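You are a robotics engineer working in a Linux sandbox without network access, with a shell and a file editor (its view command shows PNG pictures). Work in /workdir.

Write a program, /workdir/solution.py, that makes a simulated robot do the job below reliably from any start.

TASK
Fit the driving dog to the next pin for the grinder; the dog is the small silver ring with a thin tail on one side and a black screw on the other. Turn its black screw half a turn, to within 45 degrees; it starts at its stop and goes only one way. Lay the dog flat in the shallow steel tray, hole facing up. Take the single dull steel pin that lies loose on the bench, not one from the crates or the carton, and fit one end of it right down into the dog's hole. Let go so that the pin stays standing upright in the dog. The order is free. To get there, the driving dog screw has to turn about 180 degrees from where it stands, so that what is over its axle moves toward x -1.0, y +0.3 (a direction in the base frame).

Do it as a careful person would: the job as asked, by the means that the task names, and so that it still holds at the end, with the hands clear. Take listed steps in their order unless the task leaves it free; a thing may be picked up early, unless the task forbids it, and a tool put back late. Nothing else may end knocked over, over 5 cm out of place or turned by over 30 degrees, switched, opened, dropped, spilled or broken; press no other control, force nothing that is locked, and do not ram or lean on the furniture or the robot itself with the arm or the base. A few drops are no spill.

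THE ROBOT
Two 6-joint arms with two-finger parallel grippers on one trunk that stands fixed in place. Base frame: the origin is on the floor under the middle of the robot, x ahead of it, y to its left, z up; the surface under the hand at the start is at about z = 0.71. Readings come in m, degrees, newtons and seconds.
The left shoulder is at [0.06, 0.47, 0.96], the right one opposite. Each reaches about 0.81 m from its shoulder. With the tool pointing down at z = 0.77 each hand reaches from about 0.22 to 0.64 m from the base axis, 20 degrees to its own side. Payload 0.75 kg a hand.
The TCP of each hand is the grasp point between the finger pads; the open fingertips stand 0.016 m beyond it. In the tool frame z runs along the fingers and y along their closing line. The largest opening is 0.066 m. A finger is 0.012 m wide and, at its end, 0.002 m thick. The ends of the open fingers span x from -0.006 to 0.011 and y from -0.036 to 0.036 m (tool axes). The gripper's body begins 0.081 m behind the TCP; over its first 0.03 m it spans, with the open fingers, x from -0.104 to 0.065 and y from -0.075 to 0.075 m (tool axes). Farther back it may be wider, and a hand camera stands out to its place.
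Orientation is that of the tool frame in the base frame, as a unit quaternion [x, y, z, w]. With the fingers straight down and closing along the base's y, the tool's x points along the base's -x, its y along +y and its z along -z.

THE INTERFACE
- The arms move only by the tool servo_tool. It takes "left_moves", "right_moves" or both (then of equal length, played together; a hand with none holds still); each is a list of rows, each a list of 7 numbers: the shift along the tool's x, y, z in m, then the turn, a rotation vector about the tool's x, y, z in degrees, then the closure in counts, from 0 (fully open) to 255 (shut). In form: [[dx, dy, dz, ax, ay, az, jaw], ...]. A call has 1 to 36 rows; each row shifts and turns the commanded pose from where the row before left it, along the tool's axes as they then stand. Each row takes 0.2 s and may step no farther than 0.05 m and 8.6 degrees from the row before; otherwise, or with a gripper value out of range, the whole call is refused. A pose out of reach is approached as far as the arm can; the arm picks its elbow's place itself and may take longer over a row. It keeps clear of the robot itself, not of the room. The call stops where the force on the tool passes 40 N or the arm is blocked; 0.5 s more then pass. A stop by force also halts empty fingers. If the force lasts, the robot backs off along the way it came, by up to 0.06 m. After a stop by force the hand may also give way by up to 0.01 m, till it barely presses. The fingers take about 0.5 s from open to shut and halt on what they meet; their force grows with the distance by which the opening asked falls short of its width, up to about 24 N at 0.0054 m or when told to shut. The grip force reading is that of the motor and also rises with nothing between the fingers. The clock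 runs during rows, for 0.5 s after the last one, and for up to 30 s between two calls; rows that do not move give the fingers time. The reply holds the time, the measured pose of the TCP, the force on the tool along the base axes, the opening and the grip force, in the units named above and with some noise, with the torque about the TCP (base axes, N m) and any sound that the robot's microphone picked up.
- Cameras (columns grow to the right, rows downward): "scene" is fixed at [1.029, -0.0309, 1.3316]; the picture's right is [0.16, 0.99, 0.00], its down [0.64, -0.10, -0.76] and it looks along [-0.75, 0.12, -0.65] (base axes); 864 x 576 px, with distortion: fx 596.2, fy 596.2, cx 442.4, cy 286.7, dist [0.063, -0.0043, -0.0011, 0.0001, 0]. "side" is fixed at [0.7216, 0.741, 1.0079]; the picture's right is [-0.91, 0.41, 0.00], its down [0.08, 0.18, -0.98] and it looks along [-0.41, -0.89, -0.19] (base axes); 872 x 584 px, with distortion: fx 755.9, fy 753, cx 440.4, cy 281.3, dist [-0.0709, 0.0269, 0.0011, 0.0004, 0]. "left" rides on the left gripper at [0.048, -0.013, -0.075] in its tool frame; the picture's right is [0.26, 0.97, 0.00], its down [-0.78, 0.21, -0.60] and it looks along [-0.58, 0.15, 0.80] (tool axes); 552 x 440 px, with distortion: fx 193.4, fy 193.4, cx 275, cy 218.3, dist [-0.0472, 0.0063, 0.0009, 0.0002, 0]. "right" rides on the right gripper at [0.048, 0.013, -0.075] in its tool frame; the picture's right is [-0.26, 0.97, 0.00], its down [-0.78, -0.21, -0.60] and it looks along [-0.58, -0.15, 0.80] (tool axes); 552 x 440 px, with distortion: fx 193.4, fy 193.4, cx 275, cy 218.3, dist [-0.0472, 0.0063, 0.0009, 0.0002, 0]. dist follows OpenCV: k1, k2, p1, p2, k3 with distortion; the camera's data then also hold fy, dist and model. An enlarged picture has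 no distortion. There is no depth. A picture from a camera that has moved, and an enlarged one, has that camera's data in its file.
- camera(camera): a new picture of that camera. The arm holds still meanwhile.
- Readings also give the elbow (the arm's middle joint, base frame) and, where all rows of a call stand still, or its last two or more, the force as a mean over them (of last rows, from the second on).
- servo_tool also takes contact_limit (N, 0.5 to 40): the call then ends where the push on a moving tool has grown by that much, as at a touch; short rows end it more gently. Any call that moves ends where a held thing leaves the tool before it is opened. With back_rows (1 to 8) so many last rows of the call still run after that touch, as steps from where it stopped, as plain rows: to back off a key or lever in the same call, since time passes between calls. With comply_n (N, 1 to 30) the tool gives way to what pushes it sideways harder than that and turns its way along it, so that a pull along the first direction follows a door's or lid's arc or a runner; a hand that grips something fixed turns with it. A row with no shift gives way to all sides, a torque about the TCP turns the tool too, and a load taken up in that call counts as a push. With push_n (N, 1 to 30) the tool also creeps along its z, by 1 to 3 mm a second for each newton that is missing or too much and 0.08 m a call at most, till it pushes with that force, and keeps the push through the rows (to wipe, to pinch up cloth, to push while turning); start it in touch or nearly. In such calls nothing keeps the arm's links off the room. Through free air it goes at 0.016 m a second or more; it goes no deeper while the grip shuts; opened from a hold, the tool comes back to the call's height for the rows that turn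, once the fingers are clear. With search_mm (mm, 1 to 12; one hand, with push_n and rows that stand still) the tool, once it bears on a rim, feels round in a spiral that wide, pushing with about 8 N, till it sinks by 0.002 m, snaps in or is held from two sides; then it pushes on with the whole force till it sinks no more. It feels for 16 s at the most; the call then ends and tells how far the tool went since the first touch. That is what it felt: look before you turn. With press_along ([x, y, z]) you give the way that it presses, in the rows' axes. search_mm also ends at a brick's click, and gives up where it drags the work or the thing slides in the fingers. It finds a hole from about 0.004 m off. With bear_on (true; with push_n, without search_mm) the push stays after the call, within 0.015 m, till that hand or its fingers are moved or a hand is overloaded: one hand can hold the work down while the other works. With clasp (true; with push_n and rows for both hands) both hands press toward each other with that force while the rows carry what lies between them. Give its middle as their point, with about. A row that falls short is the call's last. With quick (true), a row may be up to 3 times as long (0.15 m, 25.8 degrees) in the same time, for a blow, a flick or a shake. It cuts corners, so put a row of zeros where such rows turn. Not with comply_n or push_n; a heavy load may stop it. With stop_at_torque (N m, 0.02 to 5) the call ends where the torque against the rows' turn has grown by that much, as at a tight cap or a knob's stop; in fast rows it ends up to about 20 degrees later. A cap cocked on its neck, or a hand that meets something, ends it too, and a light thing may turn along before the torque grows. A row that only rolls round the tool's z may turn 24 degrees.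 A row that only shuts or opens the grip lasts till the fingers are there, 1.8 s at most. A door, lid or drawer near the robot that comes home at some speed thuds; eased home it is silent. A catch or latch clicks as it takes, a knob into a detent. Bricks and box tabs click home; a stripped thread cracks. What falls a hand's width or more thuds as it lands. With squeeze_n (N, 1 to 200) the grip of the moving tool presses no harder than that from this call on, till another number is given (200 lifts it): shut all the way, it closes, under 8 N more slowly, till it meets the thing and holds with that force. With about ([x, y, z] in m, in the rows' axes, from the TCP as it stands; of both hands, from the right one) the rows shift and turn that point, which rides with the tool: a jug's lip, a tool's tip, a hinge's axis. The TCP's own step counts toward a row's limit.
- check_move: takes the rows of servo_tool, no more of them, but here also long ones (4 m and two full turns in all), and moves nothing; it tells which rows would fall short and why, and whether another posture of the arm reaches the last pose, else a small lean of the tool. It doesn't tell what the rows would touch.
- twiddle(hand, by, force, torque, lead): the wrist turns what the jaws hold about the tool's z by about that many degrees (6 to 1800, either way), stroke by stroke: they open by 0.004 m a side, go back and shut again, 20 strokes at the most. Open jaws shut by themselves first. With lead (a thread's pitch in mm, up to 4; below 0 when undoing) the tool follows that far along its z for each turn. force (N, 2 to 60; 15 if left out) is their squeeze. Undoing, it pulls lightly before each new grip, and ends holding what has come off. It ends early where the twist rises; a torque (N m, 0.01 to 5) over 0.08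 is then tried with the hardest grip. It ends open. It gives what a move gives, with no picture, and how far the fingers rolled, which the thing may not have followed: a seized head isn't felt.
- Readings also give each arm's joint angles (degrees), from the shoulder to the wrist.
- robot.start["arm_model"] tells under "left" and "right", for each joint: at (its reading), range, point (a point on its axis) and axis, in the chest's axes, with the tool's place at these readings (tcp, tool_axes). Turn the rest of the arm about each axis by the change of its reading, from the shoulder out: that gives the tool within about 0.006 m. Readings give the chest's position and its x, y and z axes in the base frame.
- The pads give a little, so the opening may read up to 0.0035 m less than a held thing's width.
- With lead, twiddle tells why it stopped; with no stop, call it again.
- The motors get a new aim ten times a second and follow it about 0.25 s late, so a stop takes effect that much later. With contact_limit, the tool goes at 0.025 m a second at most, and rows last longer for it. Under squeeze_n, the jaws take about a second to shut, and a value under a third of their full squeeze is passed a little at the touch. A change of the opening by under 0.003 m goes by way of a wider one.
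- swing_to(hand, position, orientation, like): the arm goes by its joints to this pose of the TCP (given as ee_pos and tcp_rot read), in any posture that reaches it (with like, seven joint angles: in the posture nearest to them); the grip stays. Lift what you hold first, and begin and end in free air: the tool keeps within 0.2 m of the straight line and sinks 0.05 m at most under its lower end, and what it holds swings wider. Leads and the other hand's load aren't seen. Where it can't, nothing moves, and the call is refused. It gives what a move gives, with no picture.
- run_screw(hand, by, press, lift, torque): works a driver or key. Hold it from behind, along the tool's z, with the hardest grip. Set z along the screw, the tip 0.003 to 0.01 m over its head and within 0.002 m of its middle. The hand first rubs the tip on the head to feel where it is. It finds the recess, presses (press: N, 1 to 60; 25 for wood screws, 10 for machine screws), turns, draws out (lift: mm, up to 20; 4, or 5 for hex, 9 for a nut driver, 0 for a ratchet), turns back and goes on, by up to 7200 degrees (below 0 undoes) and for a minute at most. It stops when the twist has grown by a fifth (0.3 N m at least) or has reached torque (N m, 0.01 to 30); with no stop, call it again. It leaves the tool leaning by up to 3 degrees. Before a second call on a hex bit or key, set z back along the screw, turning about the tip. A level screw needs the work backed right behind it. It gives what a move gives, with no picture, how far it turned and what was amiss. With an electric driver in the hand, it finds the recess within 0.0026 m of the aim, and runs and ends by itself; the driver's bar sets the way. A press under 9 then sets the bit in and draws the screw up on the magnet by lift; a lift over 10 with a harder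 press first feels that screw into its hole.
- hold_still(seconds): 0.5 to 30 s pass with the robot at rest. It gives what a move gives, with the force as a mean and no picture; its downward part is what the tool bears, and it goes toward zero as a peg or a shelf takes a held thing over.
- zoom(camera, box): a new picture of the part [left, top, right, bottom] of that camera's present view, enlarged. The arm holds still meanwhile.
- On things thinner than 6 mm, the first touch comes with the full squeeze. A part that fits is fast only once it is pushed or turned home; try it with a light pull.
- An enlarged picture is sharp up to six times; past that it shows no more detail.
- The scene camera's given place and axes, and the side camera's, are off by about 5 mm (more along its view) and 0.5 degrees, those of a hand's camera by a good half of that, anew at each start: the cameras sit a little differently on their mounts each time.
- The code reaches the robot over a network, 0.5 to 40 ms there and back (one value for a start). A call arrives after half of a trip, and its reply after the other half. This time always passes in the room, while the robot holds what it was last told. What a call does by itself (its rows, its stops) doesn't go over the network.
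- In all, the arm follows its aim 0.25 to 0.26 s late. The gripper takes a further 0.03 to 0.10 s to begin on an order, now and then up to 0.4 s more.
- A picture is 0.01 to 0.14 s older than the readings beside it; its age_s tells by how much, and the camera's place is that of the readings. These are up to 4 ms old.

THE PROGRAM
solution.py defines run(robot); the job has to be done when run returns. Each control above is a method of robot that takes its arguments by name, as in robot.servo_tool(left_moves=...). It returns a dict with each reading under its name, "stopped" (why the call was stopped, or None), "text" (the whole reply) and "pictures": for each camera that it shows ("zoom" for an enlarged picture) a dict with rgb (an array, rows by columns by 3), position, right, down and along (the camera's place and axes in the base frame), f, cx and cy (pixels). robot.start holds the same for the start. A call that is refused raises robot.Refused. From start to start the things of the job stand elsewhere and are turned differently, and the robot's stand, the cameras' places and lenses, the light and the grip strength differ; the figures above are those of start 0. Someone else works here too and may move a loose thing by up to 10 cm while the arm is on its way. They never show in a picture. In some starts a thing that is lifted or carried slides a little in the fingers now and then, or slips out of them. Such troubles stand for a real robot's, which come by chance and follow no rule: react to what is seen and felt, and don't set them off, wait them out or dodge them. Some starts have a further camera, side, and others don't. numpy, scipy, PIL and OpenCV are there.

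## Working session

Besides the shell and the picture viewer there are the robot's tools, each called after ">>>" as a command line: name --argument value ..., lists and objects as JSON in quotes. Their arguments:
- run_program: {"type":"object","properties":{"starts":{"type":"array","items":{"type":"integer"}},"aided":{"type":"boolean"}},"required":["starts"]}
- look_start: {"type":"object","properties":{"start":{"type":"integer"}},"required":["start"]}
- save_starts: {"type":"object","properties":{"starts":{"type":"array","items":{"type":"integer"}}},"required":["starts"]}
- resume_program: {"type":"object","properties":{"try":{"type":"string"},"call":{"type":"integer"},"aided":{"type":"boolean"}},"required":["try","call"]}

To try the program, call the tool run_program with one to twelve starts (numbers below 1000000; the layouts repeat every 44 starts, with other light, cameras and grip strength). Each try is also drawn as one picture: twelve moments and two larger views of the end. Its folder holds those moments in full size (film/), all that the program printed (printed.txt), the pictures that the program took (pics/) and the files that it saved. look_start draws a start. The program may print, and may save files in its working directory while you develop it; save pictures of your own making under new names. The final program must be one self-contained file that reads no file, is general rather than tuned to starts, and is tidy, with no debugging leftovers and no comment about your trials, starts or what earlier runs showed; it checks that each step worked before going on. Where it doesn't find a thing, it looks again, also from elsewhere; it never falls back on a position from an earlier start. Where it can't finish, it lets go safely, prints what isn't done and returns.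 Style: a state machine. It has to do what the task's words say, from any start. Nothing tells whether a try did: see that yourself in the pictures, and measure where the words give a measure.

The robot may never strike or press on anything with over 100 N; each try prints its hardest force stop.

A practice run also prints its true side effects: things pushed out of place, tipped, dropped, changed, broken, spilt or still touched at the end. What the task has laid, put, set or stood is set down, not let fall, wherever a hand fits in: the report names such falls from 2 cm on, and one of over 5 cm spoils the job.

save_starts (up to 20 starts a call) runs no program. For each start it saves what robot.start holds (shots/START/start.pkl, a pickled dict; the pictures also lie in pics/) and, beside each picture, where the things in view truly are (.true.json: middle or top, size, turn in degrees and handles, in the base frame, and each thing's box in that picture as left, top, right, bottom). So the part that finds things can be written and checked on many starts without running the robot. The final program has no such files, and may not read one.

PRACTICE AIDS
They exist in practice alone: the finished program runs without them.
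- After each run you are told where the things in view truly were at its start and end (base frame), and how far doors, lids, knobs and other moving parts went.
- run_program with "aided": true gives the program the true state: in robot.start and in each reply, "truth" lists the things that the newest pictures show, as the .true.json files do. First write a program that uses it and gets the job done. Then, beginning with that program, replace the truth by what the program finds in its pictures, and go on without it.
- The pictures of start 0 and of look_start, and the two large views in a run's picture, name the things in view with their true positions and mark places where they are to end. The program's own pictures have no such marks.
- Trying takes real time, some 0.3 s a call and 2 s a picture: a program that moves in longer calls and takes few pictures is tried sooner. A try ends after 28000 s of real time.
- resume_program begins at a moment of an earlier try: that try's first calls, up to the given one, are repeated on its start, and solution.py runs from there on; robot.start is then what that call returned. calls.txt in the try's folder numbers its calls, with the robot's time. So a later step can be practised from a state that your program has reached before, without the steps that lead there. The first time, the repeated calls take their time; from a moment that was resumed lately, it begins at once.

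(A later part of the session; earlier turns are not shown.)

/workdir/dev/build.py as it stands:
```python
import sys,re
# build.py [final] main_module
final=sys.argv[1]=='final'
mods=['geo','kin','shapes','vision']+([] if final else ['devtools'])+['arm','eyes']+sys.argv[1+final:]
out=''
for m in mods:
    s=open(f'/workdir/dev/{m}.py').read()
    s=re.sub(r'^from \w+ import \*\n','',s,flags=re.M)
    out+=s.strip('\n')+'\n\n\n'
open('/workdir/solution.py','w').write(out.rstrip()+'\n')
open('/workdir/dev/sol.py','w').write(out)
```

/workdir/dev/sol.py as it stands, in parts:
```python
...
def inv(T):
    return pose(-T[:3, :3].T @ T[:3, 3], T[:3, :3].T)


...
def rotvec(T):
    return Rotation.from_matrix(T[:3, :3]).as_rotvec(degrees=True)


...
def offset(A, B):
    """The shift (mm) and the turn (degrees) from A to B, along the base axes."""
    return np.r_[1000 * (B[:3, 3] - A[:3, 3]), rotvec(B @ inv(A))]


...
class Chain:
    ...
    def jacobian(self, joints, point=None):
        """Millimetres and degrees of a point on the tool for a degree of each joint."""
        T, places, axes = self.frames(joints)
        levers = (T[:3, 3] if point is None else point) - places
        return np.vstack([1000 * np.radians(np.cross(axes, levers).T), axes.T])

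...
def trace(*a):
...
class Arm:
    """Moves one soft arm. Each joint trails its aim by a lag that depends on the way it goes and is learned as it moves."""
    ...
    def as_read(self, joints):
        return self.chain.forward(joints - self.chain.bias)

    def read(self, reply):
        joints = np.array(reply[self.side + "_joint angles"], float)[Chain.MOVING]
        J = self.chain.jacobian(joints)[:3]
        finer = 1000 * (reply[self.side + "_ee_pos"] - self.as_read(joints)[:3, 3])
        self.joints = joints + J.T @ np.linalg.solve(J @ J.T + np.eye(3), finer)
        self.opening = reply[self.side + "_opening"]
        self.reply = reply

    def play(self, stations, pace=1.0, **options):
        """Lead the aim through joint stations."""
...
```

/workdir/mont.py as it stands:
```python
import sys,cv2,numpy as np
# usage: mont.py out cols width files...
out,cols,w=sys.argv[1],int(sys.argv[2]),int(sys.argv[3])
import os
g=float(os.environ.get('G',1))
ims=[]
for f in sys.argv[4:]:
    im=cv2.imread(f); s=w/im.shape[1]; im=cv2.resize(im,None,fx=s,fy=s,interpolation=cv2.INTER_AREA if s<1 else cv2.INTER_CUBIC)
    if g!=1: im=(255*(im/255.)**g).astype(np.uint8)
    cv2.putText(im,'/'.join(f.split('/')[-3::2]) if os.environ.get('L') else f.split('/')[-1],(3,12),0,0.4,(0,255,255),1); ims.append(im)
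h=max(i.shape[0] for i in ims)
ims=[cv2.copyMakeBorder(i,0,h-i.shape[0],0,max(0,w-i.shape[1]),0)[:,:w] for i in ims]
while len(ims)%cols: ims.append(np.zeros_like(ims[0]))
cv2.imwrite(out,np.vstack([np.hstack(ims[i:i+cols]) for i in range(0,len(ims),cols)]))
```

```bash
cd /workdir; cat runs/012_start7/out.txt | sed 's/screw:0.0//' | cut -c1-200; cd runs/012_start7; G=1 python3 ../../mont.py /workdir/pics/a.png 3 520 v/007*jpg v/009*jpg v/010*jpg v/011*jpg v/012*jpg v/013*jpg v/014*jpg v/015*jpg v/016*jpg
```

```text
  [1] fingers q=0.74 seen=1.00 off [ 0.2  0.  -1.8 -0.1  0.1  0.2]
  [2] fingers q=0.73 seen=1.00 off [ 4.3  1.4  0.8  0.   0.  -0.1]
  [3] scene dog q=0.73 seen=1.00 off [-5.3  1.1 -1.   0.1 -0.3 -0.5]
   sight scene dog [ 0.    0.    1.   -0.11  0.32  0.  ] 0.1
  [4] scene tray q=0.77 seen=1.00 off [-6.3 -0.7  2.8 -0.8 -0.6 -0.5]
   sight scene tray [ 0.    0.   -2.82  0.82  0.64 -0.  ] 2.0
  [5] scene pin q=0.86 seen=1.00 off [-13.7   3.3  -3.5  -0.4   0.4   0. ]
   sight scene pin [ 0.    0.    3.63  0.37 -0.38  0.  ] 0.3
go [array([ 45.39,  14.64, 119.92,  11.16,  26.47, -23.78]), array([  45.39,   14.64,  119.92, -168.84,  -26.47,  156.22])]
  [6] left dog q=0.76 seen=0.88 off [19.7  2.8 -3.9 -0.5  2.6  4.5]
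   sight left dog [-19.68  -2.81   3.88   0.48  -2.64  -4.53] 4.0
bias [ 1.01 -0.37  0.17 -1.81 -0.83 -2.3 ]
go [array([42.13, 49.33, 68.9 , -0.97, 91.76, -1.71]), array([ 42.13,  49.33,  68.9 , 179.03, -91.76, 178.29])]
  [7] right pin q=0.93 seen=1.00 off [-1.2 -0.8 -0.8  0.3 -0.3  3.4]
   sight right pin [ 1.17  0.84  0.83 -0.3   0.31 -3.45] 1.4
bias [-0.69 -0.06 -0.08  1.32  0.01  2.17]
  [8] right pin q=0.90 seen=1.00 off [ 0.2 -0.6  0.2  0.3 -0.3  0.1]
   sight right pin [-0.04  0.86 -0.11 -0.77  0.7  -0.18] 0.3
bias [-0.51 -0.04 -0.08  1.01  0.03  2.58]
miss [-0.86 -0.59 -0.18 -0.22  0.05  0.26]
at t 25.0 open 0.035 0.0 F [6.9, 4.8, -3.0]  dog:[0.386, -0.013, 0.717],y45.0,t0,0.71 pin:[0.382, -0.183, 0.716],y44.0,t0,0.71
shut t 26.3 open 0.0112 33.2 F [4.2, 3.3, -0.6]  dog:[0.386, -0.013, 0.717],y45.0,t0,0.71 pin:[0.382, -0.183, 0.716],y44.0,t0,0.71
  [9] right pin q=0.76 seen=0.82 off [-0.9 -0.8  0.1  1.1 -1.2  0.1]
lift t 30.4 open 0.0112 32.8 F [-10.0, -8.4, -3.4]  dog:[0.386, -0.013, 0.717],y45.0,t0,0.71 pin:[0.38, -0.183, 0.842],y44.0,t1,0.836
  [10] right pin q=0.93 seen=0.83 off [-0.1 -0.1 -0.2  0.3 -0.3 -0.3]
go [array([ 54.15,  33.46, 109.73, 175.39,  23.24, 179.97]), array([ 54.15,  33.46, 109.73,  -4.61, -23.29,  -0.03])]
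over t 36.5 open 0.0112 32.9 F [2.4, 1.5, -3.9]  dog:[0.386, -0.013, 0.717],y45.0,t0,0.71 pin:[0.396, -0.003, 0.837],y-10.0,t90,0.762
over t 42.4 open 0.0112 33.0 F [1.7, 1.7, -1.8]  dog:[0.386, -0.013, 0.717],y45.0,t0,0.71 pin:[0.397, -0.002, 0.81],y-16.0,t90,0.734
  [11] right pin q=0.92 seen=0.40 off [ 1.   1.4 -0.7  0.2  0.2 -0. ]
  [12] right dog q=0.73 seen=0.60 off [ 2.6  0.5  0.  -0.1 -0.5 -0. ]
    d [ 1.38 -0.27 -9.59] ray [ 0.52  0.56 -0.65] 0.13429216951219983
  [13] left pin q=0.94 seen=0.36 off [-0.7 -1.1 -3.5 -0.   0.5 -0. ]
  [14] left dog q=0.72 seen=0.98 off [-0.2  0.8 -2.   0.4  0.4  0.4]
    d [ 0.86  2.74 -8.82] ray [ 0.36 -0.73 -0.58] 0.3028116421987085
  [15] scene pin q=0.81 seen=0.31 off [-7.4 -1.2  0.   0.8  1.  -0. ]
  [16] scene dog q=0.69 seen=0.95 off [-1.  -0.1 -1.4  0.3  0.1 -0. ]
    d [  7.33   0.8  -11.81] ray [-0.57 -0.03 -0.82] 0.8986019974185901
  fused [  4.12   0.33 -12.72] lean [-0.65  0.15] believed [-0.22 -0.35]
h 0.008 tip [0.66 1.14 8.96]
    t 50.6 open 0.0112 32.9 F [-1.9, -0.8, -2.5]  dog:[0.386, -0.013, 0.717],y45.0,t0,0.71 pin:[0.4, 0.0, 0.806],y-127.0,t90,0.731
h 0.004 tip [-0.07  0.    4.17]
    t 54.9 open 0.0112 33.2 F [4.4, 4.5, -6.8]  dog:[0.386, -0.013, 0.717],y45.0,t0,0.71 pin:[0.4, -0.001, 0.801],y-53.0,t90,0.726
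h 0.001 tip [ 0.47 -0.12  2.1 ]
    t 56.2 open 0.0112 32.7 F [1.6, 1.0, -2.6]  dog:[0.386, -0.013, 0.717],y45.0,t0,0.71 pin:[0.401, -0.002, 0.799],y-78.0,t90,0.724
h -0.002 tip [0.94 1.98 1.97]
    t 57.7 open 0.0112 32.7 F [-1.6, -0.3, -2.2] screw:-0.0 dog:[0.386, -0.013, 0.717],y45.0,t0,0.71 pin:[0.401, 0.0, 0.799],y-120.0,t91,0.724
h -0.005 tip [1.98 3.42 2.06]
    t 59.2 open 0.0112 32.4 F [-1.9, -2.1, -1.3] screw:-0.0 dog:[0.386, -0.013, 0.717],y45.0,t0,0.71 pin:[0.401, 0.001, 0.799],y-113.0,t91,0.724
h -0.009 tip [3.44 5.4  2.22]
    t 60.8 open 0.0112 33.3 F [-1.7, -2.0, 0.9]  dog:[0.386, -0.013, 0.717],y45.0,t0,0.71 pin:[0.403, 0.003, 0.799],y-51.0,t90,0.724
up t 64.0 open 0.0112 33.1 F [3.2, 4.8, -4.1] screw:-0.0 dog:[0.386, -0.013, 0.717],y45.0,t0,0.71 pin:[0.4, -0.001, 0.807],y37.0,t88,0.732
  [17] right pin q=0.93 seen=0.40 off [ 0.2  1.6 -1.1 -0.3 -0.1  0. ]
  [18] right dog q=0.69 seen=0.54 off [-1.7  1.   2.3 -0.2 -0.5 -0. ]
    d [-1.86  0.46 -6.67] ray [ 0.51  0.57 -0.64] 0.13087717402855717
  [19] left pin q=0.96 seen=0.37 off [-1.1 -0.7 -3.9 -0.6  1.4 -0. ]
  [20] left dog q=0.72 seen=0.97 off [-4.9  1.6 -0.2  0.5  0.4  0.3]
    d [-1.72  3.71 -6.42] ray [ 0.36 -0.73 -0.58] 0.30285176668682906
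  [21] scene pin q=0.74 seen=0.31 off [-7.5 -0.3  0.  -0.3  0.7 -0. ]
  [22] scene dog q=0.70 seen=0.94 off [-5.1  0.5  1.6  0.2 -0.1  0. ]
    d [ 3.46  1.96 -8.59] ray [-0.57 -0.03 -0.82] 0.8978822484219647
  fused [ 0.79  1.59 -9.61] lean [-1.19 -0.92] believed [-0.27 -0.14]
h 0.008 tip [ 1.16 -0.92  7.3 ]
    t 72.3 open 0.0112 33.0 F [-1.3, -0.8, -4.5] screw:-0.0 dog:[0.386, -0.013, 0.717],y45.0,t0,0.71 pin:[0.401, -0.002, 0.805],y50.0,t90,0.73
h 0.004 tip [ 0.55 -0.86  3.08]
    t 77.6 open 0.0112 32.7 F [-2.0, -3.3, -1.7] screw:-0.0 dog:[0.386, -0.013, 0.717],y45.0,t0,0.71 pin:[0.401, -0.002, 0.8],y36.0,t90,0.725
h 0.001 tip [1.87 0.21 1.66]
    t 79.0 open 0.0112 33.5 F [0.8, 0.8, -3.3]  dog:[0.386, -0.013, 0.717],y45.0,t0,0.71 pin:[0.402, -0.001, 0.799],y-47.0,t90,0.724
h -0.002 tip [2.39 0.98 1.64]
    t 80.3 open 0.0112 32.8 F [0.0, -1.5, 0.8]  dog:[0.386, -0.013, 0.717],y45.0,t0,0.71 pin:[0.402, 0.0, 0.799],y-100.0,t90,0.724
h -0.005 tip [3.61 4.15 1.6 ]
    t 81.8 open 0.0112 32.6 F [-1.8, -2.3, -1.0] screw:-0.0 dog:[0.386, -0.013, 0.717],y45.0,t0,0.71 pin:[0.402, 0.002, 0.799],y-129.0,t91,0.724
h -0.009 tip [3.9  4.29 1.59]
    t 83.3 open 0.0112 33.1 F [-3.6, -2.6, 3.1]  dog:[0.386, -0.013, 0.717],y45.0,t0,0.71 pin:[0.403, 0.002, 0.799],y-123.0,t91,0.724
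up t 86.6 open 0.0112 32.6 F [0.3, -1.6, 0.2]  dog:[0.386, -0.013, 0.717],y45.0,t0,0.71 pin:[0.401, -0.001, 0.81],y48.0,t90,0.734
  [23] right pin q=0.93 seen=0.40 off [-0.5  1.1 -0.8 -0.1 -0.2  0. ]
  [24] right dog q=0.70 seen=0.57 off [-2.4  0.   2.1 -0.1 -0.5  0.3]
    d [-3.66 -0.21 -9.36] ray [ 0.5   0.57 -0.65] 0.13038030583063154
  [25] left pin q=0.94 seen=0.37 off [-2.1 -1.3 -4.3 -0.1  0.6 -0. ]
  [26] left dog q=0.73 seen=0.98 off [-5.5  0.7 -1.2  0.4  0.4  0.3]
    d [-4.07  2.69 -9.13] ray [ 0.36 -0.73 -0.58] 0.3031263526739626
  [27] scene pin q=0.76 seen=0.30 off [-8.4 -1.   0.   0.2  1.1 -0. ]
  [28] scene dog q=0.68 seen=0.93 off [-5.6 -0.5  1.1  0.3 -0.1 -0.1]
    d [  2.73   0.89 -11.21] ray [-0.57 -0.03 -0.82] 0.8978488446248235
  fused [ -0.91   0.52 -12.73] lean [-0.24 -0.2 ] believed [ 0.01 -0.09]
h 0.008 tip [-0.85 -0.78  6.04]
    t 95.0 open 0.0112 33.0 F [0.8, -0.6, -3.4]  dog:[0.386, -0.013, 0.717],y45.0,t0,0.71 pin:[0.399, -0.002, 0.803],y89.0,t90,0.728
h 0.004 tip [1.01 1.86 4.81]
    t 100.2 open 0.0112 32.4 F [1.9, 2.5, -4.4]  dog:[0.386, -0.013, 0.717],y45.0,t0,0.71 pin:[0.401, 0.001, 0.802],y169.0,t90,0.727
h 0.001 tip [0.18 2.62 2.04]
    t 101.6 open 0.0112 33.3 F [-0.5, -0.8, -4.1]  dog:[0.386, -0.013, 0.717],y45.0,t0,0.71 pin:[0.4, 0.001, 0.799],y-127.0,t90,0.724
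h -0.002 tip [2.04 3.51 2.11]
    t 103.1 open 0.0112 32.9 F [0.9, 2.2, -2.6]  dog:[0.386, -0.013, 0.717],y45.0,t0,0.71 pin:[0.401, 0.002, 0.799],y-147.0,t91,0.724
h -0.005 tip [2.54 4.11 2.06]
    t 104.7 open 0.0112 32.9 F [1.8, -0.6, -2.0]  dog:[0.386, -0.013, 0.717],y45.0,t0,0.71 pin:[0.402, 0.002, 0.799],y-125.0,t91,0.724
h -0.009 tip [3.89 6.17 2.18]
    t 106.3 open 0.0112 32.5 F [-1.9, -4.5, 0.9]  dog:[0.386, -0.013, 0.717],y45.0,t0,0.71 pin:[0.403, 0.004, 0.799],y-132.0,t90,0.724
up t 109.5 open 0.0112 33.3 F [-0.9, -1.8, -3.0]  dog:[0.386, -0.013, 0.717],y45.0,t0,0.71 pin:[0.4, 0.0, 0.809],y59.0,t89,0.734
  [29] right pin q=0.96 seen=0.40 off [-1.   0.8 -0.9 -0.4 -0.3  0. ]
  [30] right dog q=0.70 seen=0.54 off [-3.1  0.1  2.3 -0.3 -0.5 -0. ]
    d [-2.15 -1.3  -8.62] ray [ 0.52  0.56 -0.64] 0.12955988991706696
  [31] left pin q=0.95 seen=0.37 off [-2.1 -1.5 -4.4 -0.3  1.  -0. ]
  [32] left dog q=0.72 seen=0.98 off [-6.2  1.2 -0.8  0.5  0.5  0.4]
    d [-2.34  1.92 -8.26] ray [ 0.36 -0.73 -0.58] 0.30287875205253295
  [33] scene pin q=0.77 seen=0.31 off [-9.4 -1.4  0.  -0.2  0.9 -0. ]
  [34] scene dog q=0.67 seen=0.93 off [-6.2 -0.4  1.4  0.3 -0.  -0.1]
    d [  4.67   0.18 -10.51] ray [-0.57 -0.03 -0.82] 0.8980519542474873
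  fused [  0.9   -0.32 -12.11] lean [-0.51 -0.87] believed [ 0.01 -0.26]
h 0.008 tip [-2.2  -0.42  7.48]
    t 118.0 open 0.0112 33.3 F [-1.7, -1.6, -0.7]  dog:[0.386, -0.013, 0.717],y45.0,t0,0.71 pin:[0.398, -0.001, 0.804],y73.0,t90,0.729
h 0.004 tip [-2.49  0.16  3.99]
    t 122.1 open 0.0112 32.7 F [-3.7, -3.8, -3.4]  dog:[0.386, -0.013, 0.717],y45.0,t0,0.71 pin:[0.398, -0.001, 0.801],y1.0,t90,0.726
h 0.001 tip [-1.23  0.42  1.42]
    t 123.4 open 0.0112 33.4 F [4.1, 5.1, -3.8]  dog:[0.386, -0.013, 0.717],y45.0,t0,0.71 pin:[0.399, 0.0, 0.798],y146.0,t90,0.723
h -0.002 tip [-1.58  0.92  0.36]
    t 124.7 open 0.0112 33.6 F [2.7, 4.0, -2.0]  dog:[0.387, -0.012, 0.717],y45.0,t0,0.71 pin:[0.398, 0.0, 0.797],y-153.0,t90,0.722
h -0.005 tip [-0.25  1.16 -1.71]
    t 126.2 open 0.0112 33.2 F [0.4, 0.2, -1.6]  dog:[0.387, -0.012, 0.717],y45.0,t0,0.71 pin:[0.399, 0.0, 0.795],y-161.0,t90,0.72
h -0.009 tip [ 0.88  3.29 -1.63]
    t 127.8 open 0.0112 32.8 F [3.5, 3.4, 1.6]  dog:[0.388, -0.01, 0.717],y45.0,t0,0.71 pin:[0.4, 0.001, 0.795],y-120.0,t90,0.72
up t 131.1 open 0.0112 32.6 F [3.8, 4.8, -4.5]  dog:[0.388, -0.01, 0.717],y45.0,t0,0.71 pin:[0.398, 0.0, 0.809],y92.0,t90,0.734
  [35] right pin q=0.88 seen=0.41 off [-1.1  0.6 -0.8 -0.6 -0.2 -0. ]
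  [36] right dog q=0.73 seen=0.58 off [-1.3  1.7  2.6 -0.2 -0.5 -0.6]
    d [ 1.3   0.39 -8.88] ray [ 0.54  0.58 -0.62] 0.1317579659057325
  [37] left pin q=0.95 seen=0.37 off [-3.2 -2.2 -4.8 -0.1  0.6  0. ]
  [38] left dog q=0.72 seen=0.97 off [-4.6  2.8 -0.7  0.5  0.5 -0.1]
    d [ 1.13  3.53 -8.22] ray [ 0.37 -0.72 -0.59] 0.3019941160879213
  [39] scene pin q=0.75 seen=0.32 off [-8.5 -2.  -0.   0.   0.9  0. ]
  [40] scene dog q=0.69 seen=0.96 off [-4.8  1.3  1.5  0.3  0.  -0.5]
    d [  6.6    1.83 -10.74] ray [-0.57 -0.03 -0.82] 0.896991595126178
  fused [  3.89   1.36 -11.63] lean [ 0.04 -0.24] believed [0.17 0.11]
h 0.008 tip [-0.52 -2.62  8.19]
    t 138.9 open 0.0112 32.5 F [-3.9, -3.1, -3.6]  dog:[0.388, -0.01, 0.717],y45.0,t0,0.71 pin:[0.401, -0.001, 0.805],y162.0,t90,0.73
h 0.004 tip [-0.46 -3.61  3.44]
    t 144.4 open 0.0112 32.7 F [-1.2, -0.9, -4.0]  dog:[0.388, -0.01, 0.717],y45.0,t0,0.71 pin:[0.402, -0.002, 0.801],y11.0,t90,0.726
h 0.001 tip [-0.1  -2.67  2.09]
    t 145.7 open 0.0112 32.8 F [1.8, 2.1, -3.5]  dog:[0.388, -0.01, 0.717],y45.0,t0,0.71 pin:[0.402, -0.002, 0.799],y-81.0,t90,0.724
h -0.002 tip [ 1.7  -2.27  1.74]
    t 147.2 open 0.0112 33.3 F [-3.9, -6.7, 0.9]  dog:[0.388, -0.01, 0.717],y45.0,t0,0.71 pin:[0.404, -0.001, 0.799],y-129.0,t90,0.724
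h -0.005 tip [2.62 0.63 1.68]
    t 148.8 open 0.0112 32.6 F [2.1, 0.5, -2.1]  dog:[0.388, -0.01, 0.717],y45.0,t0,0.71 pin:[0.404, 0.001, 0.799],y-114.0,t91,0.724
h -0.009 tip [3.35 1.66 1.61]
    t 150.3 open 0.0112 32.8 F [-3.0, -1.6, 2.2]  dog:[0.388, -0.01, 0.717],y45.0,t0,0.71 pin:[0.404, 0.002, 0.799],y-148.0,t90,0.724
up t 153.6 open 0.0112 33.5 F [1.2, 2.2, -3.9]  dog:[0.388, -0.01, 0.717],y45.0,t0,0.71 pin:[0.402, -0.002, 0.809],y53.0,t89,0.734
```

View /workdir/pics/a.png

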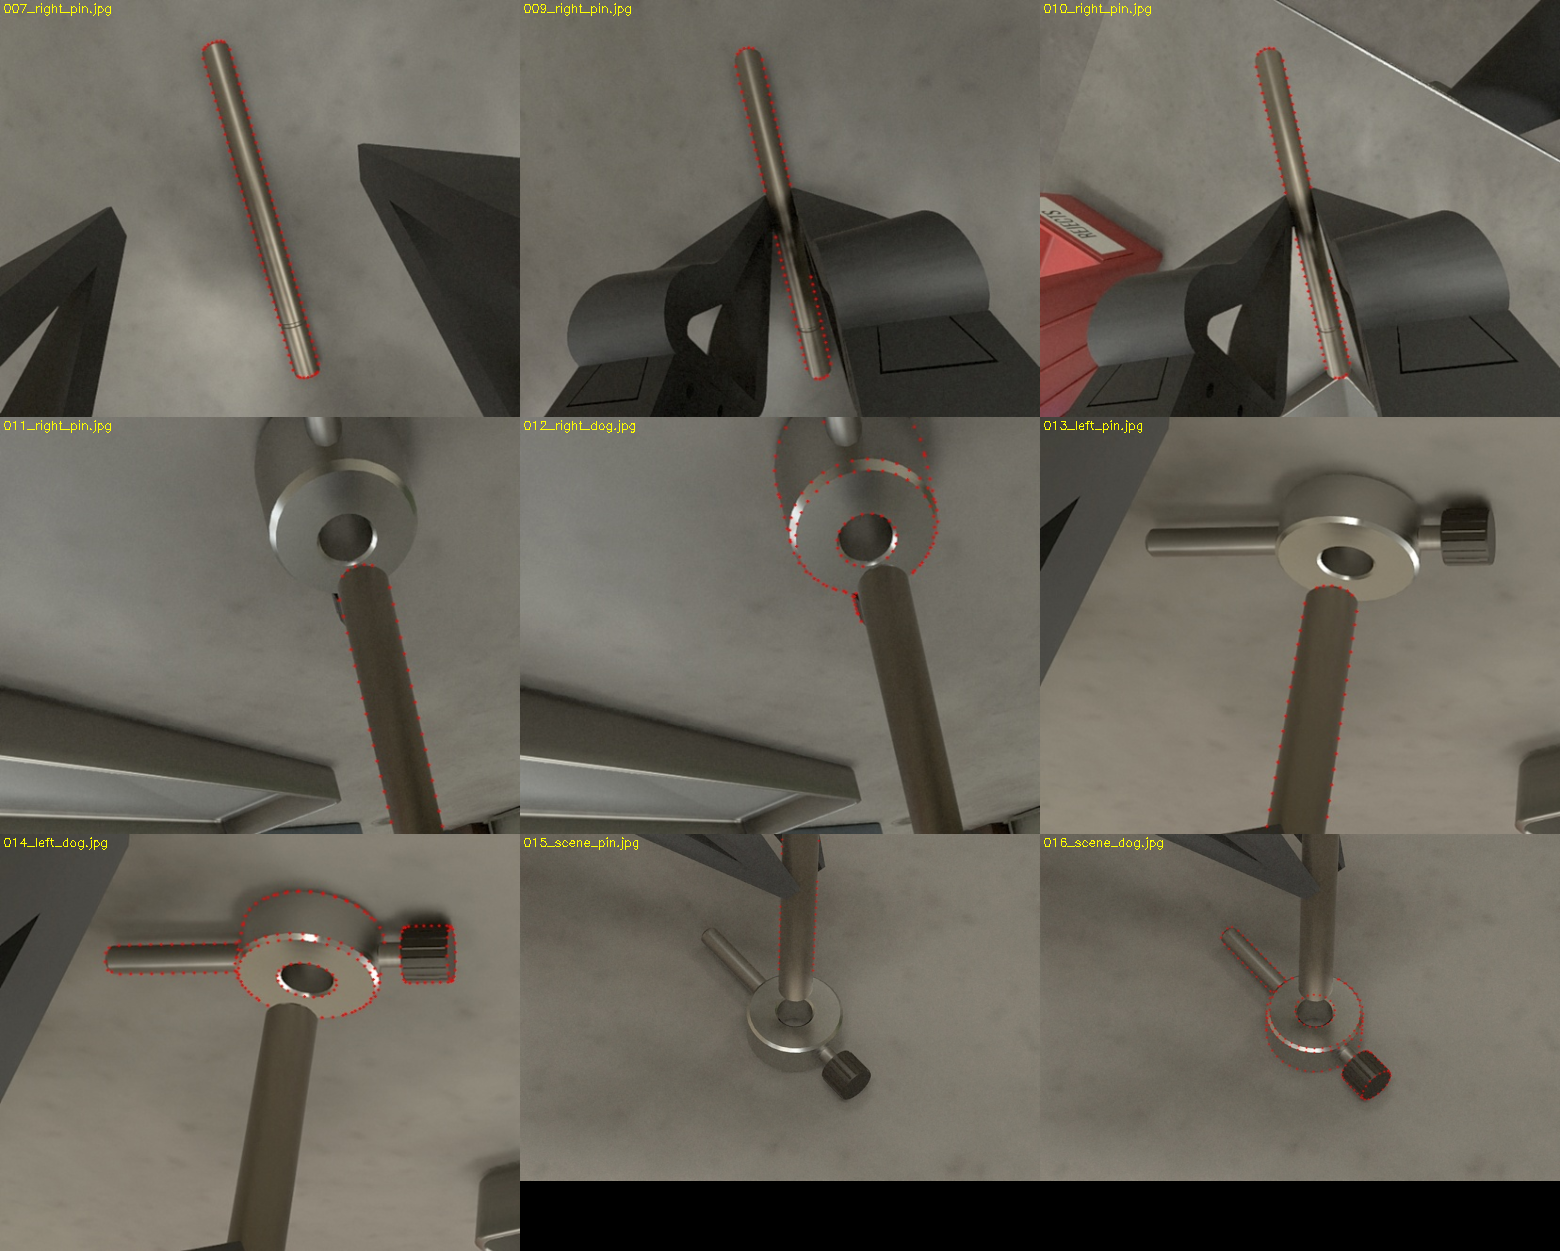

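```bash
cd /workdir/dev; cat > exp3.py <<'EOF'
def run(robot):
    A=Arm(robot,'right')
    def raw(stations):
        rows,last=[],A.as_read(A.aim)
        for q in stations:
            here=A.as_read(q); step,last=inv(last)@here,here
            rows.append([float(v) for v in (*step[:3,3],*rotvec(step))]+[0])
        A.aim=np.array(q); t=A.reply['time']; A.read(robot.servo_tool(right_moves=rows)); return round(A.reply['time']-t,1)
    d=np.array([.28,.9,.52,.35,.42,.25])*[1,1,-1,1,1,1]
    for q0 in (np.array([40,48,75,20,-30,10.]),np.array([54,25,105,-5,-23,0.])):
        A.play([q0-5]);A.play([q0+5])
        for half in (1,2):
            A.play([q0-2]); A.play([q0,q0,q0]); trace('edge-',A.joints-q0)
            A.play([q0+2]); A.play([q0,q0,q0]); trace('edge+',A.joints-q0)
            for a in (0.5,0.8,1.1,1.4,1.8,2.3):
                t=raw([q0+a*d*s for s in ([1]*half+[-1]*half)*3]+[q0]); trace(half,a,A.joints-q0,t)
        for half,hi,lo,n in ((1,2.2,0.8,34),(1,2.2,0.8,16),(2,1.6,0.6,16)):
            aim=q0.copy()
            A.play([q0+2]); A.play([q0])
            for k in range(4):
                raw([aim+a*d*(-1)**i for i,a in enumerate(np.linspace(hi,lo,n)) for _ in range(half)]+[aim])
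                trace('decay',half,n,A.joints-aim,offset(A.as_read(q0),A.pose)); aim=aim+q0-A.joints
EOF
python3 build.py exp3
```

```text
(no output)
```

>>> run_program --starts '[7]' --aided true

```text
start 7: the program ran to its end; ended at 252 s after 80 calls; force stops 0; side effects: none; picture: runs/013_start7/film.png
truly, at the start (base frame, m): driving dog screw middle [0.418, 0.019, 0.717], turned to 0.0 degrees (shut 0.0, open 450.0); driving dog middle [0.386, -0.013, 0.717], turned 45.0 degrees; steel tray top [0.596, 0.0, 0.713], turned -107.0 degrees; unground steel pin middle [0.382, -0.183, 0.716], turned 44.0 degrees; driving dog bore top [0.398, -0.001, 0.71], turned 25.0 degrees; steel tray middle [0.596, 0.0, 0.722], turned -107.0 degrees; tool drawer middle [0.415, -0.1, 0.607], slid to 0.0 (shut 0.0, open 0.3)
truly, at the end (base frame, m): driving dog screw middle [0.418, 0.019, 0.717], turned to 0.0 degrees (shut 0.0, open 450.0); driving dog middle [0.386, -0.013, 0.717], turned 45.0 degrees; steel tray top [0.596, 0.0, 0.713], turned -107.0 degrees; unground steel pin middle [0.382, -0.183, 0.716], turned 44.0 degrees; driving dog bore top [0.398, -0.001, 0.71], turned 25.0 degrees; steel tray middle [0.596, 0.0, 0.722], turned -107.0 degrees; tool drawer middle [0.415, -0.1, 0.607], slid to 0.0 (shut 0.0, open 0.3); rubber stamp middle [0.75, -0.02, 0.749], turned 90.0 degrees; index card middle [0.74, -0.16, 0.711], turned -90.0 degrees
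truly, parts that move: driving dog screw turns from 0 (shut) to 450 (open) degrees: 0 at the start, 0 to 0 on the way, 0 at the end; tool drawer slides from 0 (shut) to 300 (open) mm: 0 at the start, 0 to 0 on the way, 0 at the end; degreaser spray bottle trigger turns from 0 (shut) to 20 (open) degrees: -0 at the start, -0 to -0 on the way, -0 at the end; comparator arm turns from 0 (shut) to 100 (open) degrees: 100 at the start, 100 to 100 on the way, 100 at the end
```

```bash
cd /workdir; cat runs/013_start7/out.txt runs/013_start7/printed.txt | cut -c1-200
```

```text
edge- [-0.02  0.18 -0.54  0.7   0.29 -0.7 ]
edge+ [0.23 1.4  0.56 0.39 1.   0.1 ]
1 0.5 [ 0.16  1.4  -0.09  0.9   0.5  -0.7 ] 1.9
1 0.8 [ 0.04  1.35 -0.23  0.49  0.22 -0.2 ] 1.9
1 1.1 [-0.03  1.32 -0.3   0.1   0.6  -0.1 ] 1.9
1 1.4 [ 0.01  1.27 -0.65 -0.11  0.49  0.2 ] 1.9
1 1.8 [ 0.08  1.12 -0.06  0.21  0.31  0.  ] 2.1
1 2.3 [-0.29  0.94  0.05 -0.4   0.28  0.5 ] 2.0
edge- [-0.32 -0.07 -0.55 -0.3   0.51  0.3 ]
edge+ [0.19 1.38 0.44 0.31 0.49 0.  ]
2 0.5 [-0.04  1.35 -0.    0.7   0.31 -0.4 ] 3.1
2 0.8 [-0.05  1.31 -0.56  0.1   0.4   0.  ] 3.1
2 1.1 [-0.06  1.21 -0.36  0.3   0.21 -0.2 ] 3.1
2 1.4 [-0.07  0.92  0.02 -0.    0.11  0.2 ] 3.1
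2 1.8 [-0.25  0.36  0.11  0.4   0.39 -0.1 ] 3.1
2 2.3 [ 0.23  0.32 -0.06  1.2   0.21 -0.9 ] 3.2
decay 1 34 [0.06 1.   0.01 0.11 0.2  0.1 ] [ -0.97   0.27 -13.17  -0.59   1.04   0.05]
decay 1 34 [ 0.04  1.28  0.06 -0.2   0.09  0.2 ] [-0.18 -0.04 -3.37 -0.27  0.05  0.1 ]
decay 1 34 [-0.01  1.07 -0.22  0.19  0.49 -0.1 ] [ 1.11 -0.15  3.33  0.12  0.02 -0.12]
decay 1 34 [-0.03  0.72  0.26 -0.51  0.18  0.5 ] [-1.27 -0.23  1.93  0.13 -0.24  0.23]
decay 1 16 [-0.04  0.99  0.06 -0.39  0.39  0.3 ] [ -0.85  -0.02 -13.87  -0.85   1.08   0.26]
decay 1 16 [ 0.04  0.87  0.37  0.01 -0.01  0.1 ] [-0.66 -0.73  0.23  0.15 -0.08 -0.25]
decay 1 16 [-0.    0.74  0.23  0.02  0.48  0.1 ] [ 0.32  0.26  1.03 -0.05  0.21  0.1 ]
decay 1 16 [ 0.    0.55  0.17 -0.18  0.38  0.1 ] [ 0.04  0.47  3.24  0.08 -0.38  0.09]
decay 2 16 [-0.02  0.57 -0.1   0.5   0.19 -0.3 ] [ 0.44 -0.73 -7.17 -0.33  0.64 -0.21]
decay 2 16 [-0.02  0.6  -0.03 -0.3   0.4   0.3 ] [-0.98  1.16 -1.26 -0.16  0.12  0.45]
decay 2 16 [-0.05  0.74 -0.02 -0.3   0.31  0.3 ] [ 0.23 -0.43 -1.56 -0.05  0.04 -0.06]
decay 2 16 [ 0.1   0.71 -0.46 -0.09  0.49 -0.  ] [ 0.02  2.16  3.23  0.1  -0.25  0.11]
edge- [-0.25 -0.5  -0.14  0.41 -0.01 -1.  ]
edge+ [-0.05  1.32  0.7  -0.39  0.1   0.3 ]
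1 0.5 [-0.06  1.11  0.37  0.39  0.22 -0.6 ] 1.9
1 0.8 [-0.02  1.11  0.1   0.1   0.3  -0.4 ] 1.9
1 1.1 [ 0.24  0.77 -0.03  1.29  0.31 -1.3 ] 1.9
1 1.4 [-0.13  0.71  0.14 -0.3   0.21 -0.2 ] 1.9
1 1.8 [-0.17  0.52  0.27 -0.29 -0.   -0.2 ] 1.9
1 2.3 [-0.14  0.5   0.19  0.2  -0.   -0.8 ] 2.0
edge- [-0.2  -0.51 -0.5   0.   -0.2  -0.5 ]
edge+ [ 0.2   1.51  0.51  0.4   0.3  -0.3 ]
2 0.5 [-0.06  1.1   0.04 -0.    0.41 -0.4 ] 3.1
2 0.8 [-0.13  0.8  -0.16  0.3   0.19 -0.6 ] 3.1
2 1.1 [ 0.05  0.48  0.31  0.61 -0.2  -0.7 ] 3.1
2 1.4 [-0.26  0.52  0.21 -0.51  0.    0.  ] 3.2
2 1.8 [-0.25  0.28  0.47 -0.01 -0.4  -0.7 ] 3.2
2 2.3 [-0.19 -0.27  0.18  0.3   0.01 -0.8 ] 3.1
decay 1 34 [ 0.01  0.74 -0.32 -0.5   0.4  -0.1 ] [-0.05  1.08 -6.83 -0.96  0.08  0.34]
decay 1 34 [-0.07  0.91 -0.25 -0.6   0.01  0.  ] [ 0.57 -0.3  -0.94  0.15 -0.06 -0.02]
decay 1 34 [-0.12  0.62 -0.14 -0.7   0.2   0.2 ] [-0.03 -0.8   1.56  0.05  0.1  -0.06]
decay 1 34 [-0.1   0.45 -0.29 -0.2  -0.   -0.2 ] [ 0.85  0.47  3.57  0.44 -0.3  -0.17]
decay 1 16 [-0.09  1.01 -0.04  0.3   0.2  -0.2 ] [  1.08  -0.99 -10.94  -0.92   0.7   -0.24]
decay 1 16 [-0.08  0.88 -0.27 -0.1   0.21 -0.3 ] [-0.03  1.2   2.96  0.04 -0.53  0.3 ]
decay 1 16 [-0.02  0.73 -0.29  0.1   0.5  -0.5 ] [-0.34 -0.01  0.76 -0.12  0.03 -0.03]
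decay 1 16 [-0.06  0.63  0.05  0.7   0.21 -1.2 ] [ 0.26 -1.6  -0.43 -0.05 -0.2  -0.2 ]
decay 2 16 [-0.14  0.5  -0.35 -0.5   0.31 -0.1 ] [ 1.36  0.4  -3.83 -0.67 -0.12  0.19]
decay 2 16 [-0.14  0.5  -0.44 -0.29  0.29 -0.1 ] [ 0.55  0.17  0.87  0.19  0.05 -0.14]
decay 2 16 [-0.02  0.26 -0.24  0.1   0.28 -0.5 ] [-1.13 -0.21  1.06 -0.   -0.1  -0.01]
decay 2 16 [-0.01  0.6  -0.43  0.1   0.29 -0.4 ] [ 0.36  0.68 -2.23 -0.08  0.17 -0.02]
```

```bash
cd /workdir/dev; cat > exp3.py <<'EOF'
def run(robot):
    A=Arm(robot,'right')
    def raw(stations,**kw):
        rows,last=[],A.as_read(A.aim)
        for q in stations:
            here=A.as_read(q); step,last=inv(last)@here,here
            rows.append([float(v) for v in (*step[:3,3],*rotvec(step))]+[0])
        A.aim=np.array(q); t=A.reply['time']; A.read(robot.servo_tool(right_moves=rows,**kw)); return round(A.reply['time']-t,1)
    q0=np.array([40,42,75,20,-30,10.])
    A.play([q0-5]);A.play([q0+5])
    for k in range(6):
        A.play([q0-4]); raw([q0-4+s for s in np.linspace(0.5,4,8)]); trace('same',A.joints-A.aim,offset(A.as_read(A.aim),A.pose))
    for k in range(6):
        t=raw([A.aim]); trace('zero',A.joints-A.aim,offset(A.as_read(A.aim),A.pose),t)
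    A.play([q0-4]); raw([q0-4+s for s in np.linspace(0.5,4,8)]); trace('same',A.joints-A.aim,offset(A.as_read(A.aim),A.pose))
    for k in range(6):
        A.read(robot.hold_still(seconds=0.7)); trace('hold',A.joints-A.aim,offset(A.as_read(A.aim),A.pose))
    A.play([q0-6]);raw([q0-5,q0-4,q0-3])
    for k in range(14):
        raw([A.aim+0.3]); trace('ramp',A.joints-A.aim,offset(A.as_read(A.aim),A.pose))
    for k in range(14):
        raw([A.aim+0.04]); trace('fine',A.joints-A.aim,offset(A.as_read(A.aim),A.pose))
    trace(A.reply['text'])
EOF
python3 build.py exp3
```

```text
(no output)
```

>>> run_program --starts '[7]' --aided true

```text
start 7: the program ran to its end; ended at 68 s after 58 calls; force stops 0; side effects: none; picture: runs/014_start7/film.png
truly, at the start (base frame, m): driving dog screw middle [0.418, 0.019, 0.717], turned to 0.0 degrees (shut 0.0, open 450.0); driving dog middle [0.386, -0.013, 0.717], turned 45.0 degrees; steel tray top [0.596, 0.0, 0.713], turned -107.0 degrees; unground steel pin middle [0.382, -0.183, 0.716], turned 44.0 degrees; driving dog bore top [0.398, -0.001, 0.71], turned 25.0 degrees; steel tray middle [0.596, 0.0, 0.722], turned -107.0 degrees; tool drawer middle [0.415, -0.1, 0.607], slid to 0.0 (shut 0.0, open 0.3)
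truly, at the end (base frame, m): driving dog screw middle [0.418, 0.019, 0.717], turned to 0.0 degrees (shut 0.0, open 450.0); driving dog middle [0.386, -0.013, 0.717], turned 45.0 degrees; steel tray top [0.596, 0.0, 0.713], turned -107.0 degrees; unground steel pin middle [0.382, -0.183, 0.716], turned 44.0 degrees; driving dog bore top [0.398, -0.001, 0.71], turned 25.0 degrees; steel tray middle [0.596, 0.0, 0.722], turned -107.0 degrees; rubber stamp middle [0.75, -0.02, 0.749], turned 90.0 degrees; index card middle [0.74, -0.16, 0.711], turned -90.0 degrees; paint brush middle [0.86, -0.13, 0.718], turned -92.0 degrees; comparator arm middle [0.92, 0.18, 0.867], turned to 100.0 degrees (shut 0.0, open 100.0); degreaser spray bottle trigger middle [1.0, -0.171, 0.89], turned to -0.0 degrees (shut 0.0, open 20.0); red reject bin middle [0.63, -0.39, 0.772], turned -90.0 degrees; tool drawer middle [0.415, -0.1, 0.607], slid to 0.0 (shut 0.0, open 0.3); ink pad middle [0.82, -0.32, 0.718], turned 180.0 degrees; oil tin middle [0.98, -0.07, 0.745], turned 90.0 degrees; degreaser spray bottle middle [0.99, -0.2, 0.822], turned -110.0 degrees
truly, parts that move: driving dog screw turns from 0 (shut) to 450 (open) degrees: 0 at the start, 0 to 0 on the way, 0 at the end; tool drawer slides from 0 (shut) to 300 (open) mm: 0 at the start, 0 to 0 on the way, 0 at the end; degreaser spray bottle trigger turns from 0 (shut) to 20 (open) degrees: -0 at the start, -0 to -0 on the way, -0 at the end; comparator arm turns from 0 (shut) to 100 (open) degrees: 100 at the start, 100 to 100 on the way, 100 at the end
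```

```bash
cd /workdir; cat runs/014_start7/out.txt runs/014_start7/printed.txt | cut -c1-200
```

```text
same [-0.35 -0.54 -0.56 -0.39  0.39  0.3 ] [ 2.63 -2.02 10.13  0.51 -0.6  -0.04]
same [-0.11 -0.5  -0.08 -0.1  -0.3   0.1 ] [ 0.62 -1.43  7.83  0.53 -0.69 -0.15]
same [ 0.02 -0.06 -0.49  0.49 -0.19  0.  ] [ 1.19 -0.06  5.13  0.78 -0.3  -0.26]
same [-0.27 -0.22 -0.83 -0.31  0.3   0.1 ] [ 2.91 -0.94  8.72  0.41 -0.69 -0.04]
same [-0.34 -0.4  -0.61 -0.31  0.31  0.4 ] [ 2.92 -2.04  9.03  0.63 -0.5  -0.1 ]
same [-0.3  -0.9  -0.09 -0.3   0.4   0.1 ] [ 1.32 -2.64 10.73  0.32 -0.56 -0.05]
zero [-0.3  -0.83 -0.11 -0.3   0.49  0.2 ] [ 1.32 -2.44  9.72  0.33 -0.39 -0.01] 0.7
zero [-0.29 -0.83 -0.07 -0.3   0.49  0.2 ] [ 1.23 -2.43  9.33  0.3  -0.36 -0.01] 0.8
zero [-0.3  -0.81 -0.05 -0.3   0.5   0.2 ] [ 1.21 -2.45  8.92  0.27 -0.33 -0.  ] 0.7
zero [-0.29 -0.8  -0.01 -0.3   0.5   0.2 ] [ 1.11 -2.44  8.53  0.24 -0.29  0.  ] 0.7
zero [-0.28 -0.78  0.01 -0.3   0.51  0.2 ] [ 1.02 -2.34  8.03  0.21 -0.25  0.02] 0.7
zero [-0.27 -0.75 -0.   -0.3   0.52  0.2 ] [ 1.01 -2.25  7.73  0.2  -0.23  0.02] 0.7
same [-0.17 -0.27 -0.78  0.31  0.27 -0.3 ] [ 2.53 -0.92  8.62  0.5  -0.55 -0.23]
hold [-0.11 -0.25 -0.7   0.4   0.29 -0.3 ] [ 2.03 -0.53  7.62  0.49 -0.41 -0.21]
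hold [-0.1  -0.23 -0.65  0.4   0.29 -0.3 ] [ 1.94 -0.52  7.03  0.45 -0.36 -0.2 ]
hold [-0.1  -0.15 -0.69  0.4   0.31 -0.3 ] [ 2.01 -0.34  6.23  0.4  -0.31 -0.19]
hold [-0.07 -0.16 -0.59  0.4   0.29 -0.3 ] [ 1.63 -0.23  5.62  0.36 -0.26 -0.17]
hold [-0.07 -0.15 -0.55  0.4   0.29 -0.3 ] [ 1.54 -0.22  5.12  0.32 -0.22 -0.16]
hold [-0.08 -0.12 -0.55  0.4   0.3  -0.3 ] [ 1.64 -0.33  4.73  0.3  -0.19 -0.17]
ramp [-0.29 -0.5  -0.2  -0.1  -0.1   0.4 ] [ 1.29 -3.41  8.29  0.75 -0.52 -0.21]
ramp [-0.35 -0.53 -0.11 -0.41 -0.11  0.3 ] [ 1.4  -3.64  8.03  0.4  -0.68 -0.18]
ramp [-0.36 -0.48 -0.08 -0.39 -0.2   0.5 ] [ 1.58 -3.72  7.57  0.6  -0.6  -0.19]
ramp [-0.24 -0.3  -0.22 -0.4  -0.4   0.6 ] [ 1.26 -2.36  7.1   0.76 -0.68 -0.12]
ramp [-0.15 -0.43 -0.25  0.11  0.09  0.1 ] [ 0.95 -1.71  7.04  0.55 -0.35 -0.16]
ramp [-0.23 -0.58 -0.08  0.01  0.1   0.  ] [ 1.1  -2.64  7.57  0.37 -0.43 -0.2 ]
ramp [-0.21 -0.42 -0.28 -0.3  -0.01  0.1 ] [ 1.26 -1.7   7.69  0.32 -0.67 -0.08]
ramp [-0.29 -0.42 -0.39 -0.4  -0.    0.4 ] [ 1.99 -2.11  8.61  0.58 -0.66 -0.09]
ramp [-0.41 -0.18 -0.59 -0.5   0.    0.6 ] [ 3.41 -2.65  7.32  0.66 -0.58 -0.16]
ramp [-0.23 -0.3  -0.54  0.    0.1   0.3 ] [ 2.41 -1.64  7.73  0.75 -0.41 -0.2 ]
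ramp [-0.31 -0.33 -0.67 -0.3   0.29  0.3 ] [ 2.92 -1.55  8.72  0.56 -0.54 -0.08]
ramp [-0.27 -0.24 -0.73 -0.11  0.19  0.4 ] [ 3.09 -1.32  8.3   0.81 -0.44 -0.17]
ramp [-0.33 -0.38 -0.79 -0.1   0.6  -0.2 ] [ 3.45 -1.41  9.17  0.24 -0.56 -0.1 ]
ramp [-0.44 -0.43 -0.6  -0.69  0.39  0.5 ] [ 3.62 -2.12  9.23  0.46 -0.6  -0.01]
fine [-0.32 -0.39 -0.59 -0.14  0.35  0.46] [ 3.19 -1.73  8.49  0.78 -0.3  -0.16]
fine [-0.31 -0.25 -0.65 -0.07  0.33  0.42] [ 3.34 -1.55  7.26  0.75 -0.24 -0.19]
fine [-0.3  -0.28 -0.57 -0.02  0.29  0.38] [ 3.12 -1.66  7.03  0.73 -0.21 -0.21]
fine [-0.29 -0.13 -0.59 -0.06  0.24  0.34] [ 3.17 -1.47  5.59  0.61 -0.2  -0.2 ]
fine [-0.33 -0.17 -0.6   0.    0.21  0.3 ] [ 3.56 -1.97  6.16  0.66 -0.25 -0.28]
fine [-0.27 -0.22 -0.4  -0.63  0.24  0.56] [ 2.16 -0.84  5.42  0.36 -0.34  0.09]
fine [-0.3  -0.24 -0.34 -0.47  0.21  0.52] [ 2.44 -1.54  5.18  0.41 -0.26 -0.03]
fine [-0.31 -0.21 -0.39 -0.33  0.18  0.48] [ 2.79 -1.78  5.25  0.5  -0.24 -0.12]
fine [-0.26 -0.18 -0.44 -0.07  0.13  0.44] [ 2.77 -1.57  5.32  0.68 -0.17 -0.21]
fine [-0.26 -0.17 -0.42  0.01  0.08  0.4 ] [ 2.77 -1.64  5.18  0.7  -0.17 -0.26]
fine [-0.29 -0.18 -0.41 -0.84  0.24  0.66] [ 2.24 -0.75  5.14  0.29 -0.38  0.16]
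fine [-0.33 -0.2  -0.44 -0.58  0.21  0.72] [ 2.83 -1.44  5.61  0.56 -0.27 -0.02]
fine [-0.27 -0.2  -0.45 -0.22  0.18  0.58] [ 2.72 -1.34  5.57  0.7  -0.16 -0.14]
fine [-0.25 -0.11 -0.42 -0.26  0.13  0.54] [ 2.54 -1.21  4.43  0.58 -0.16 -0.12]
time: 68.0
left_ee_pos: [0.3279, 0.1343, 1.0209]
left_tcp_rot: [0.0, 1.0, 0.005, -0.004]
left_wrist_force: [-0.2, -0.1, -0.4]
left_torque: [0.07, 0.01, 0.03]
left_opening: 0.066
left_grasp_force: 0.1
left_joint angles: [51.4, 14.5, 0.0, 78.3, 0.0, 88.0, 51.3]
left_elbow: [0.143, 0.3659, 1.2359]
right_ee_pos: [0.6118, -0.0277, 0.9738]
right_tcp_rot: [-0.003, 0.728, 0.355, 0.586]
right_wrist_force: [0.1, 0.1, 5.5]
right_torque: [-0.19, 0.26, 0.09]
right_opening: 0.066
right_grasp_force: 0.0
right_joint angles: [41.5, 43.7, 0.0, 76.3, 21.5, -28.1, 12.3]
right_elbow: [0.247, -0.3039, 1.1361]
right joints allow a turn about the tool's z of: [160.0, -180.0]
chest position: [-0.0001, -0.0, 0.96]
chest axes: [[1.0, 0.0, 0.0], [0.0, 1.0, 0.0], [0.0, 0.0, 1.0]]
```

```bash
cd /workdir/dev; cat > exp3.py <<'EOF'
def run(robot):
    A=Arm(robot,'right')
    def raw(stations,**kw):
        rows,last=[],A.as_read(A.aim)
        for q in stations:
            here=A.as_read(q); step,last=inv(last)@here,here
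            rows.append([round(float(v),9) for v in (*step[:3,3],*rotvec(step))]+[0])
        A.aim=np.array(q); t=A.reply['time']; A.read(robot.servo_tool(right_moves=rows,**kw)); return round(A.reply['time']-t,1)
    def tau():
        J=A.chain.jacobian(A.joints); J[:3]=np.degrees(J[:3])/1000
        return J.T@np.r_[A.reply['right_wrist_force'],A.reply['right_torque']]
    def rep(tag): trace(tag,A.joints-A.aim,offset(A.as_read(A.aim),A.pose)[:3],tau(),A.reply['right_wrist_force'])
    q0=np.array([40,42,75,20,-50,10.])
    A.play([q0-5]);A.play([q0])
    for k in range(6):
        A.read(robot.hold_still(seconds=1)); rep('hold')
    for k in range(3):
        A.read(robot.hold_still(seconds=30)); rep('long')
    for k in range(4):
        raw([A.aim]*3); rep('zero')
    for s in (1e-4,1e-2,0.05):
      for k in range(6):
        raw([A.aim+s*(-1)**k]); A.read(robot.hold_still(seconds=1)); rep(f'{s}')
      for k in range(2):
        A.read(robot.hold_still(seconds=30))
      rep('long')
    for k in range(6):
        raw([A.aim+0.05*(-1)**k],contact_limit=30); A.read(robot.hold_still(seconds=1)); rep(f'contact')
EOF
python3 build.py exp3
```

```text
(no output)
```

>>> run_program --starts '[7]' --aided true

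```text
start 7: the program ran to its end; ended at 348 s after 69 calls; force stops 0; side effects: none; picture: runs/015_start7/film.png
truly, at the start (base frame, m): driving dog screw middle [0.418, 0.019, 0.717], turned to 0.0 degrees (shut 0.0, open 450.0); driving dog middle [0.386, -0.013, 0.717], turned 45.0 degrees; steel tray top [0.596, 0.0, 0.713], turned -107.0 degrees; unground steel pin middle [0.382, -0.183, 0.716], turned 44.0 degrees; driving dog bore top [0.398, -0.001, 0.71], turned 25.0 degrees; steel tray middle [0.596, 0.0, 0.722], turned -107.0 degrees; tool drawer middle [0.415, -0.1, 0.607], slid to 0.0 (shut 0.0, open 0.3)
truly, at the end (base frame, m): driving dog screw middle [0.418, 0.019, 0.717], turned to 0.0 degrees (shut 0.0, open 450.0); driving dog middle [0.386, -0.013, 0.717], turned 45.0 degrees; steel tray top [0.596, 0.0, 0.713], turned -107.0 degrees; unground steel pin middle [0.382, -0.183, 0.716], turned 44.0 degrees; driving dog bore top [0.398, -0.001, 0.71], turned 25.0 degrees; rubber stamp middle [0.75, -0.02, 0.749], turned 90.0 degrees; steel tray middle [0.596, 0.0, 0.722], turned -107.0 degrees; index card middle [0.74, -0.16, 0.711], turned -90.0 degrees; degreaser spray bottle trigger middle [1.0, -0.171, 0.89], turned to -0.0 degrees (shut 0.0, open 20.0); paint brush middle [0.86, -0.13, 0.718], turned -92.0 degrees; comparator arm middle [0.92, 0.18, 0.867], turned to 100.0 degrees (shut 0.0, open 100.0)
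truly, parts that move: driving dog screw turns from 0 (shut) to 450 (open) degrees: 0 at the start, 0 to 0 on the way, 0 at the end; tool drawer slides from 0 (shut) to 300 (open) mm: 0 at the start, 0 to 0 on the way, 0 at the end; degreaser spray bottle trigger turns from 0 (shut) to 20 (open) degrees: -0 at the start, -0 to -0 on the way, -0 at the end; comparator arm turns from 0 (shut) to 100 (open) degrees: 100 at the start, 100 to 100 on the way, 100 at the end
```

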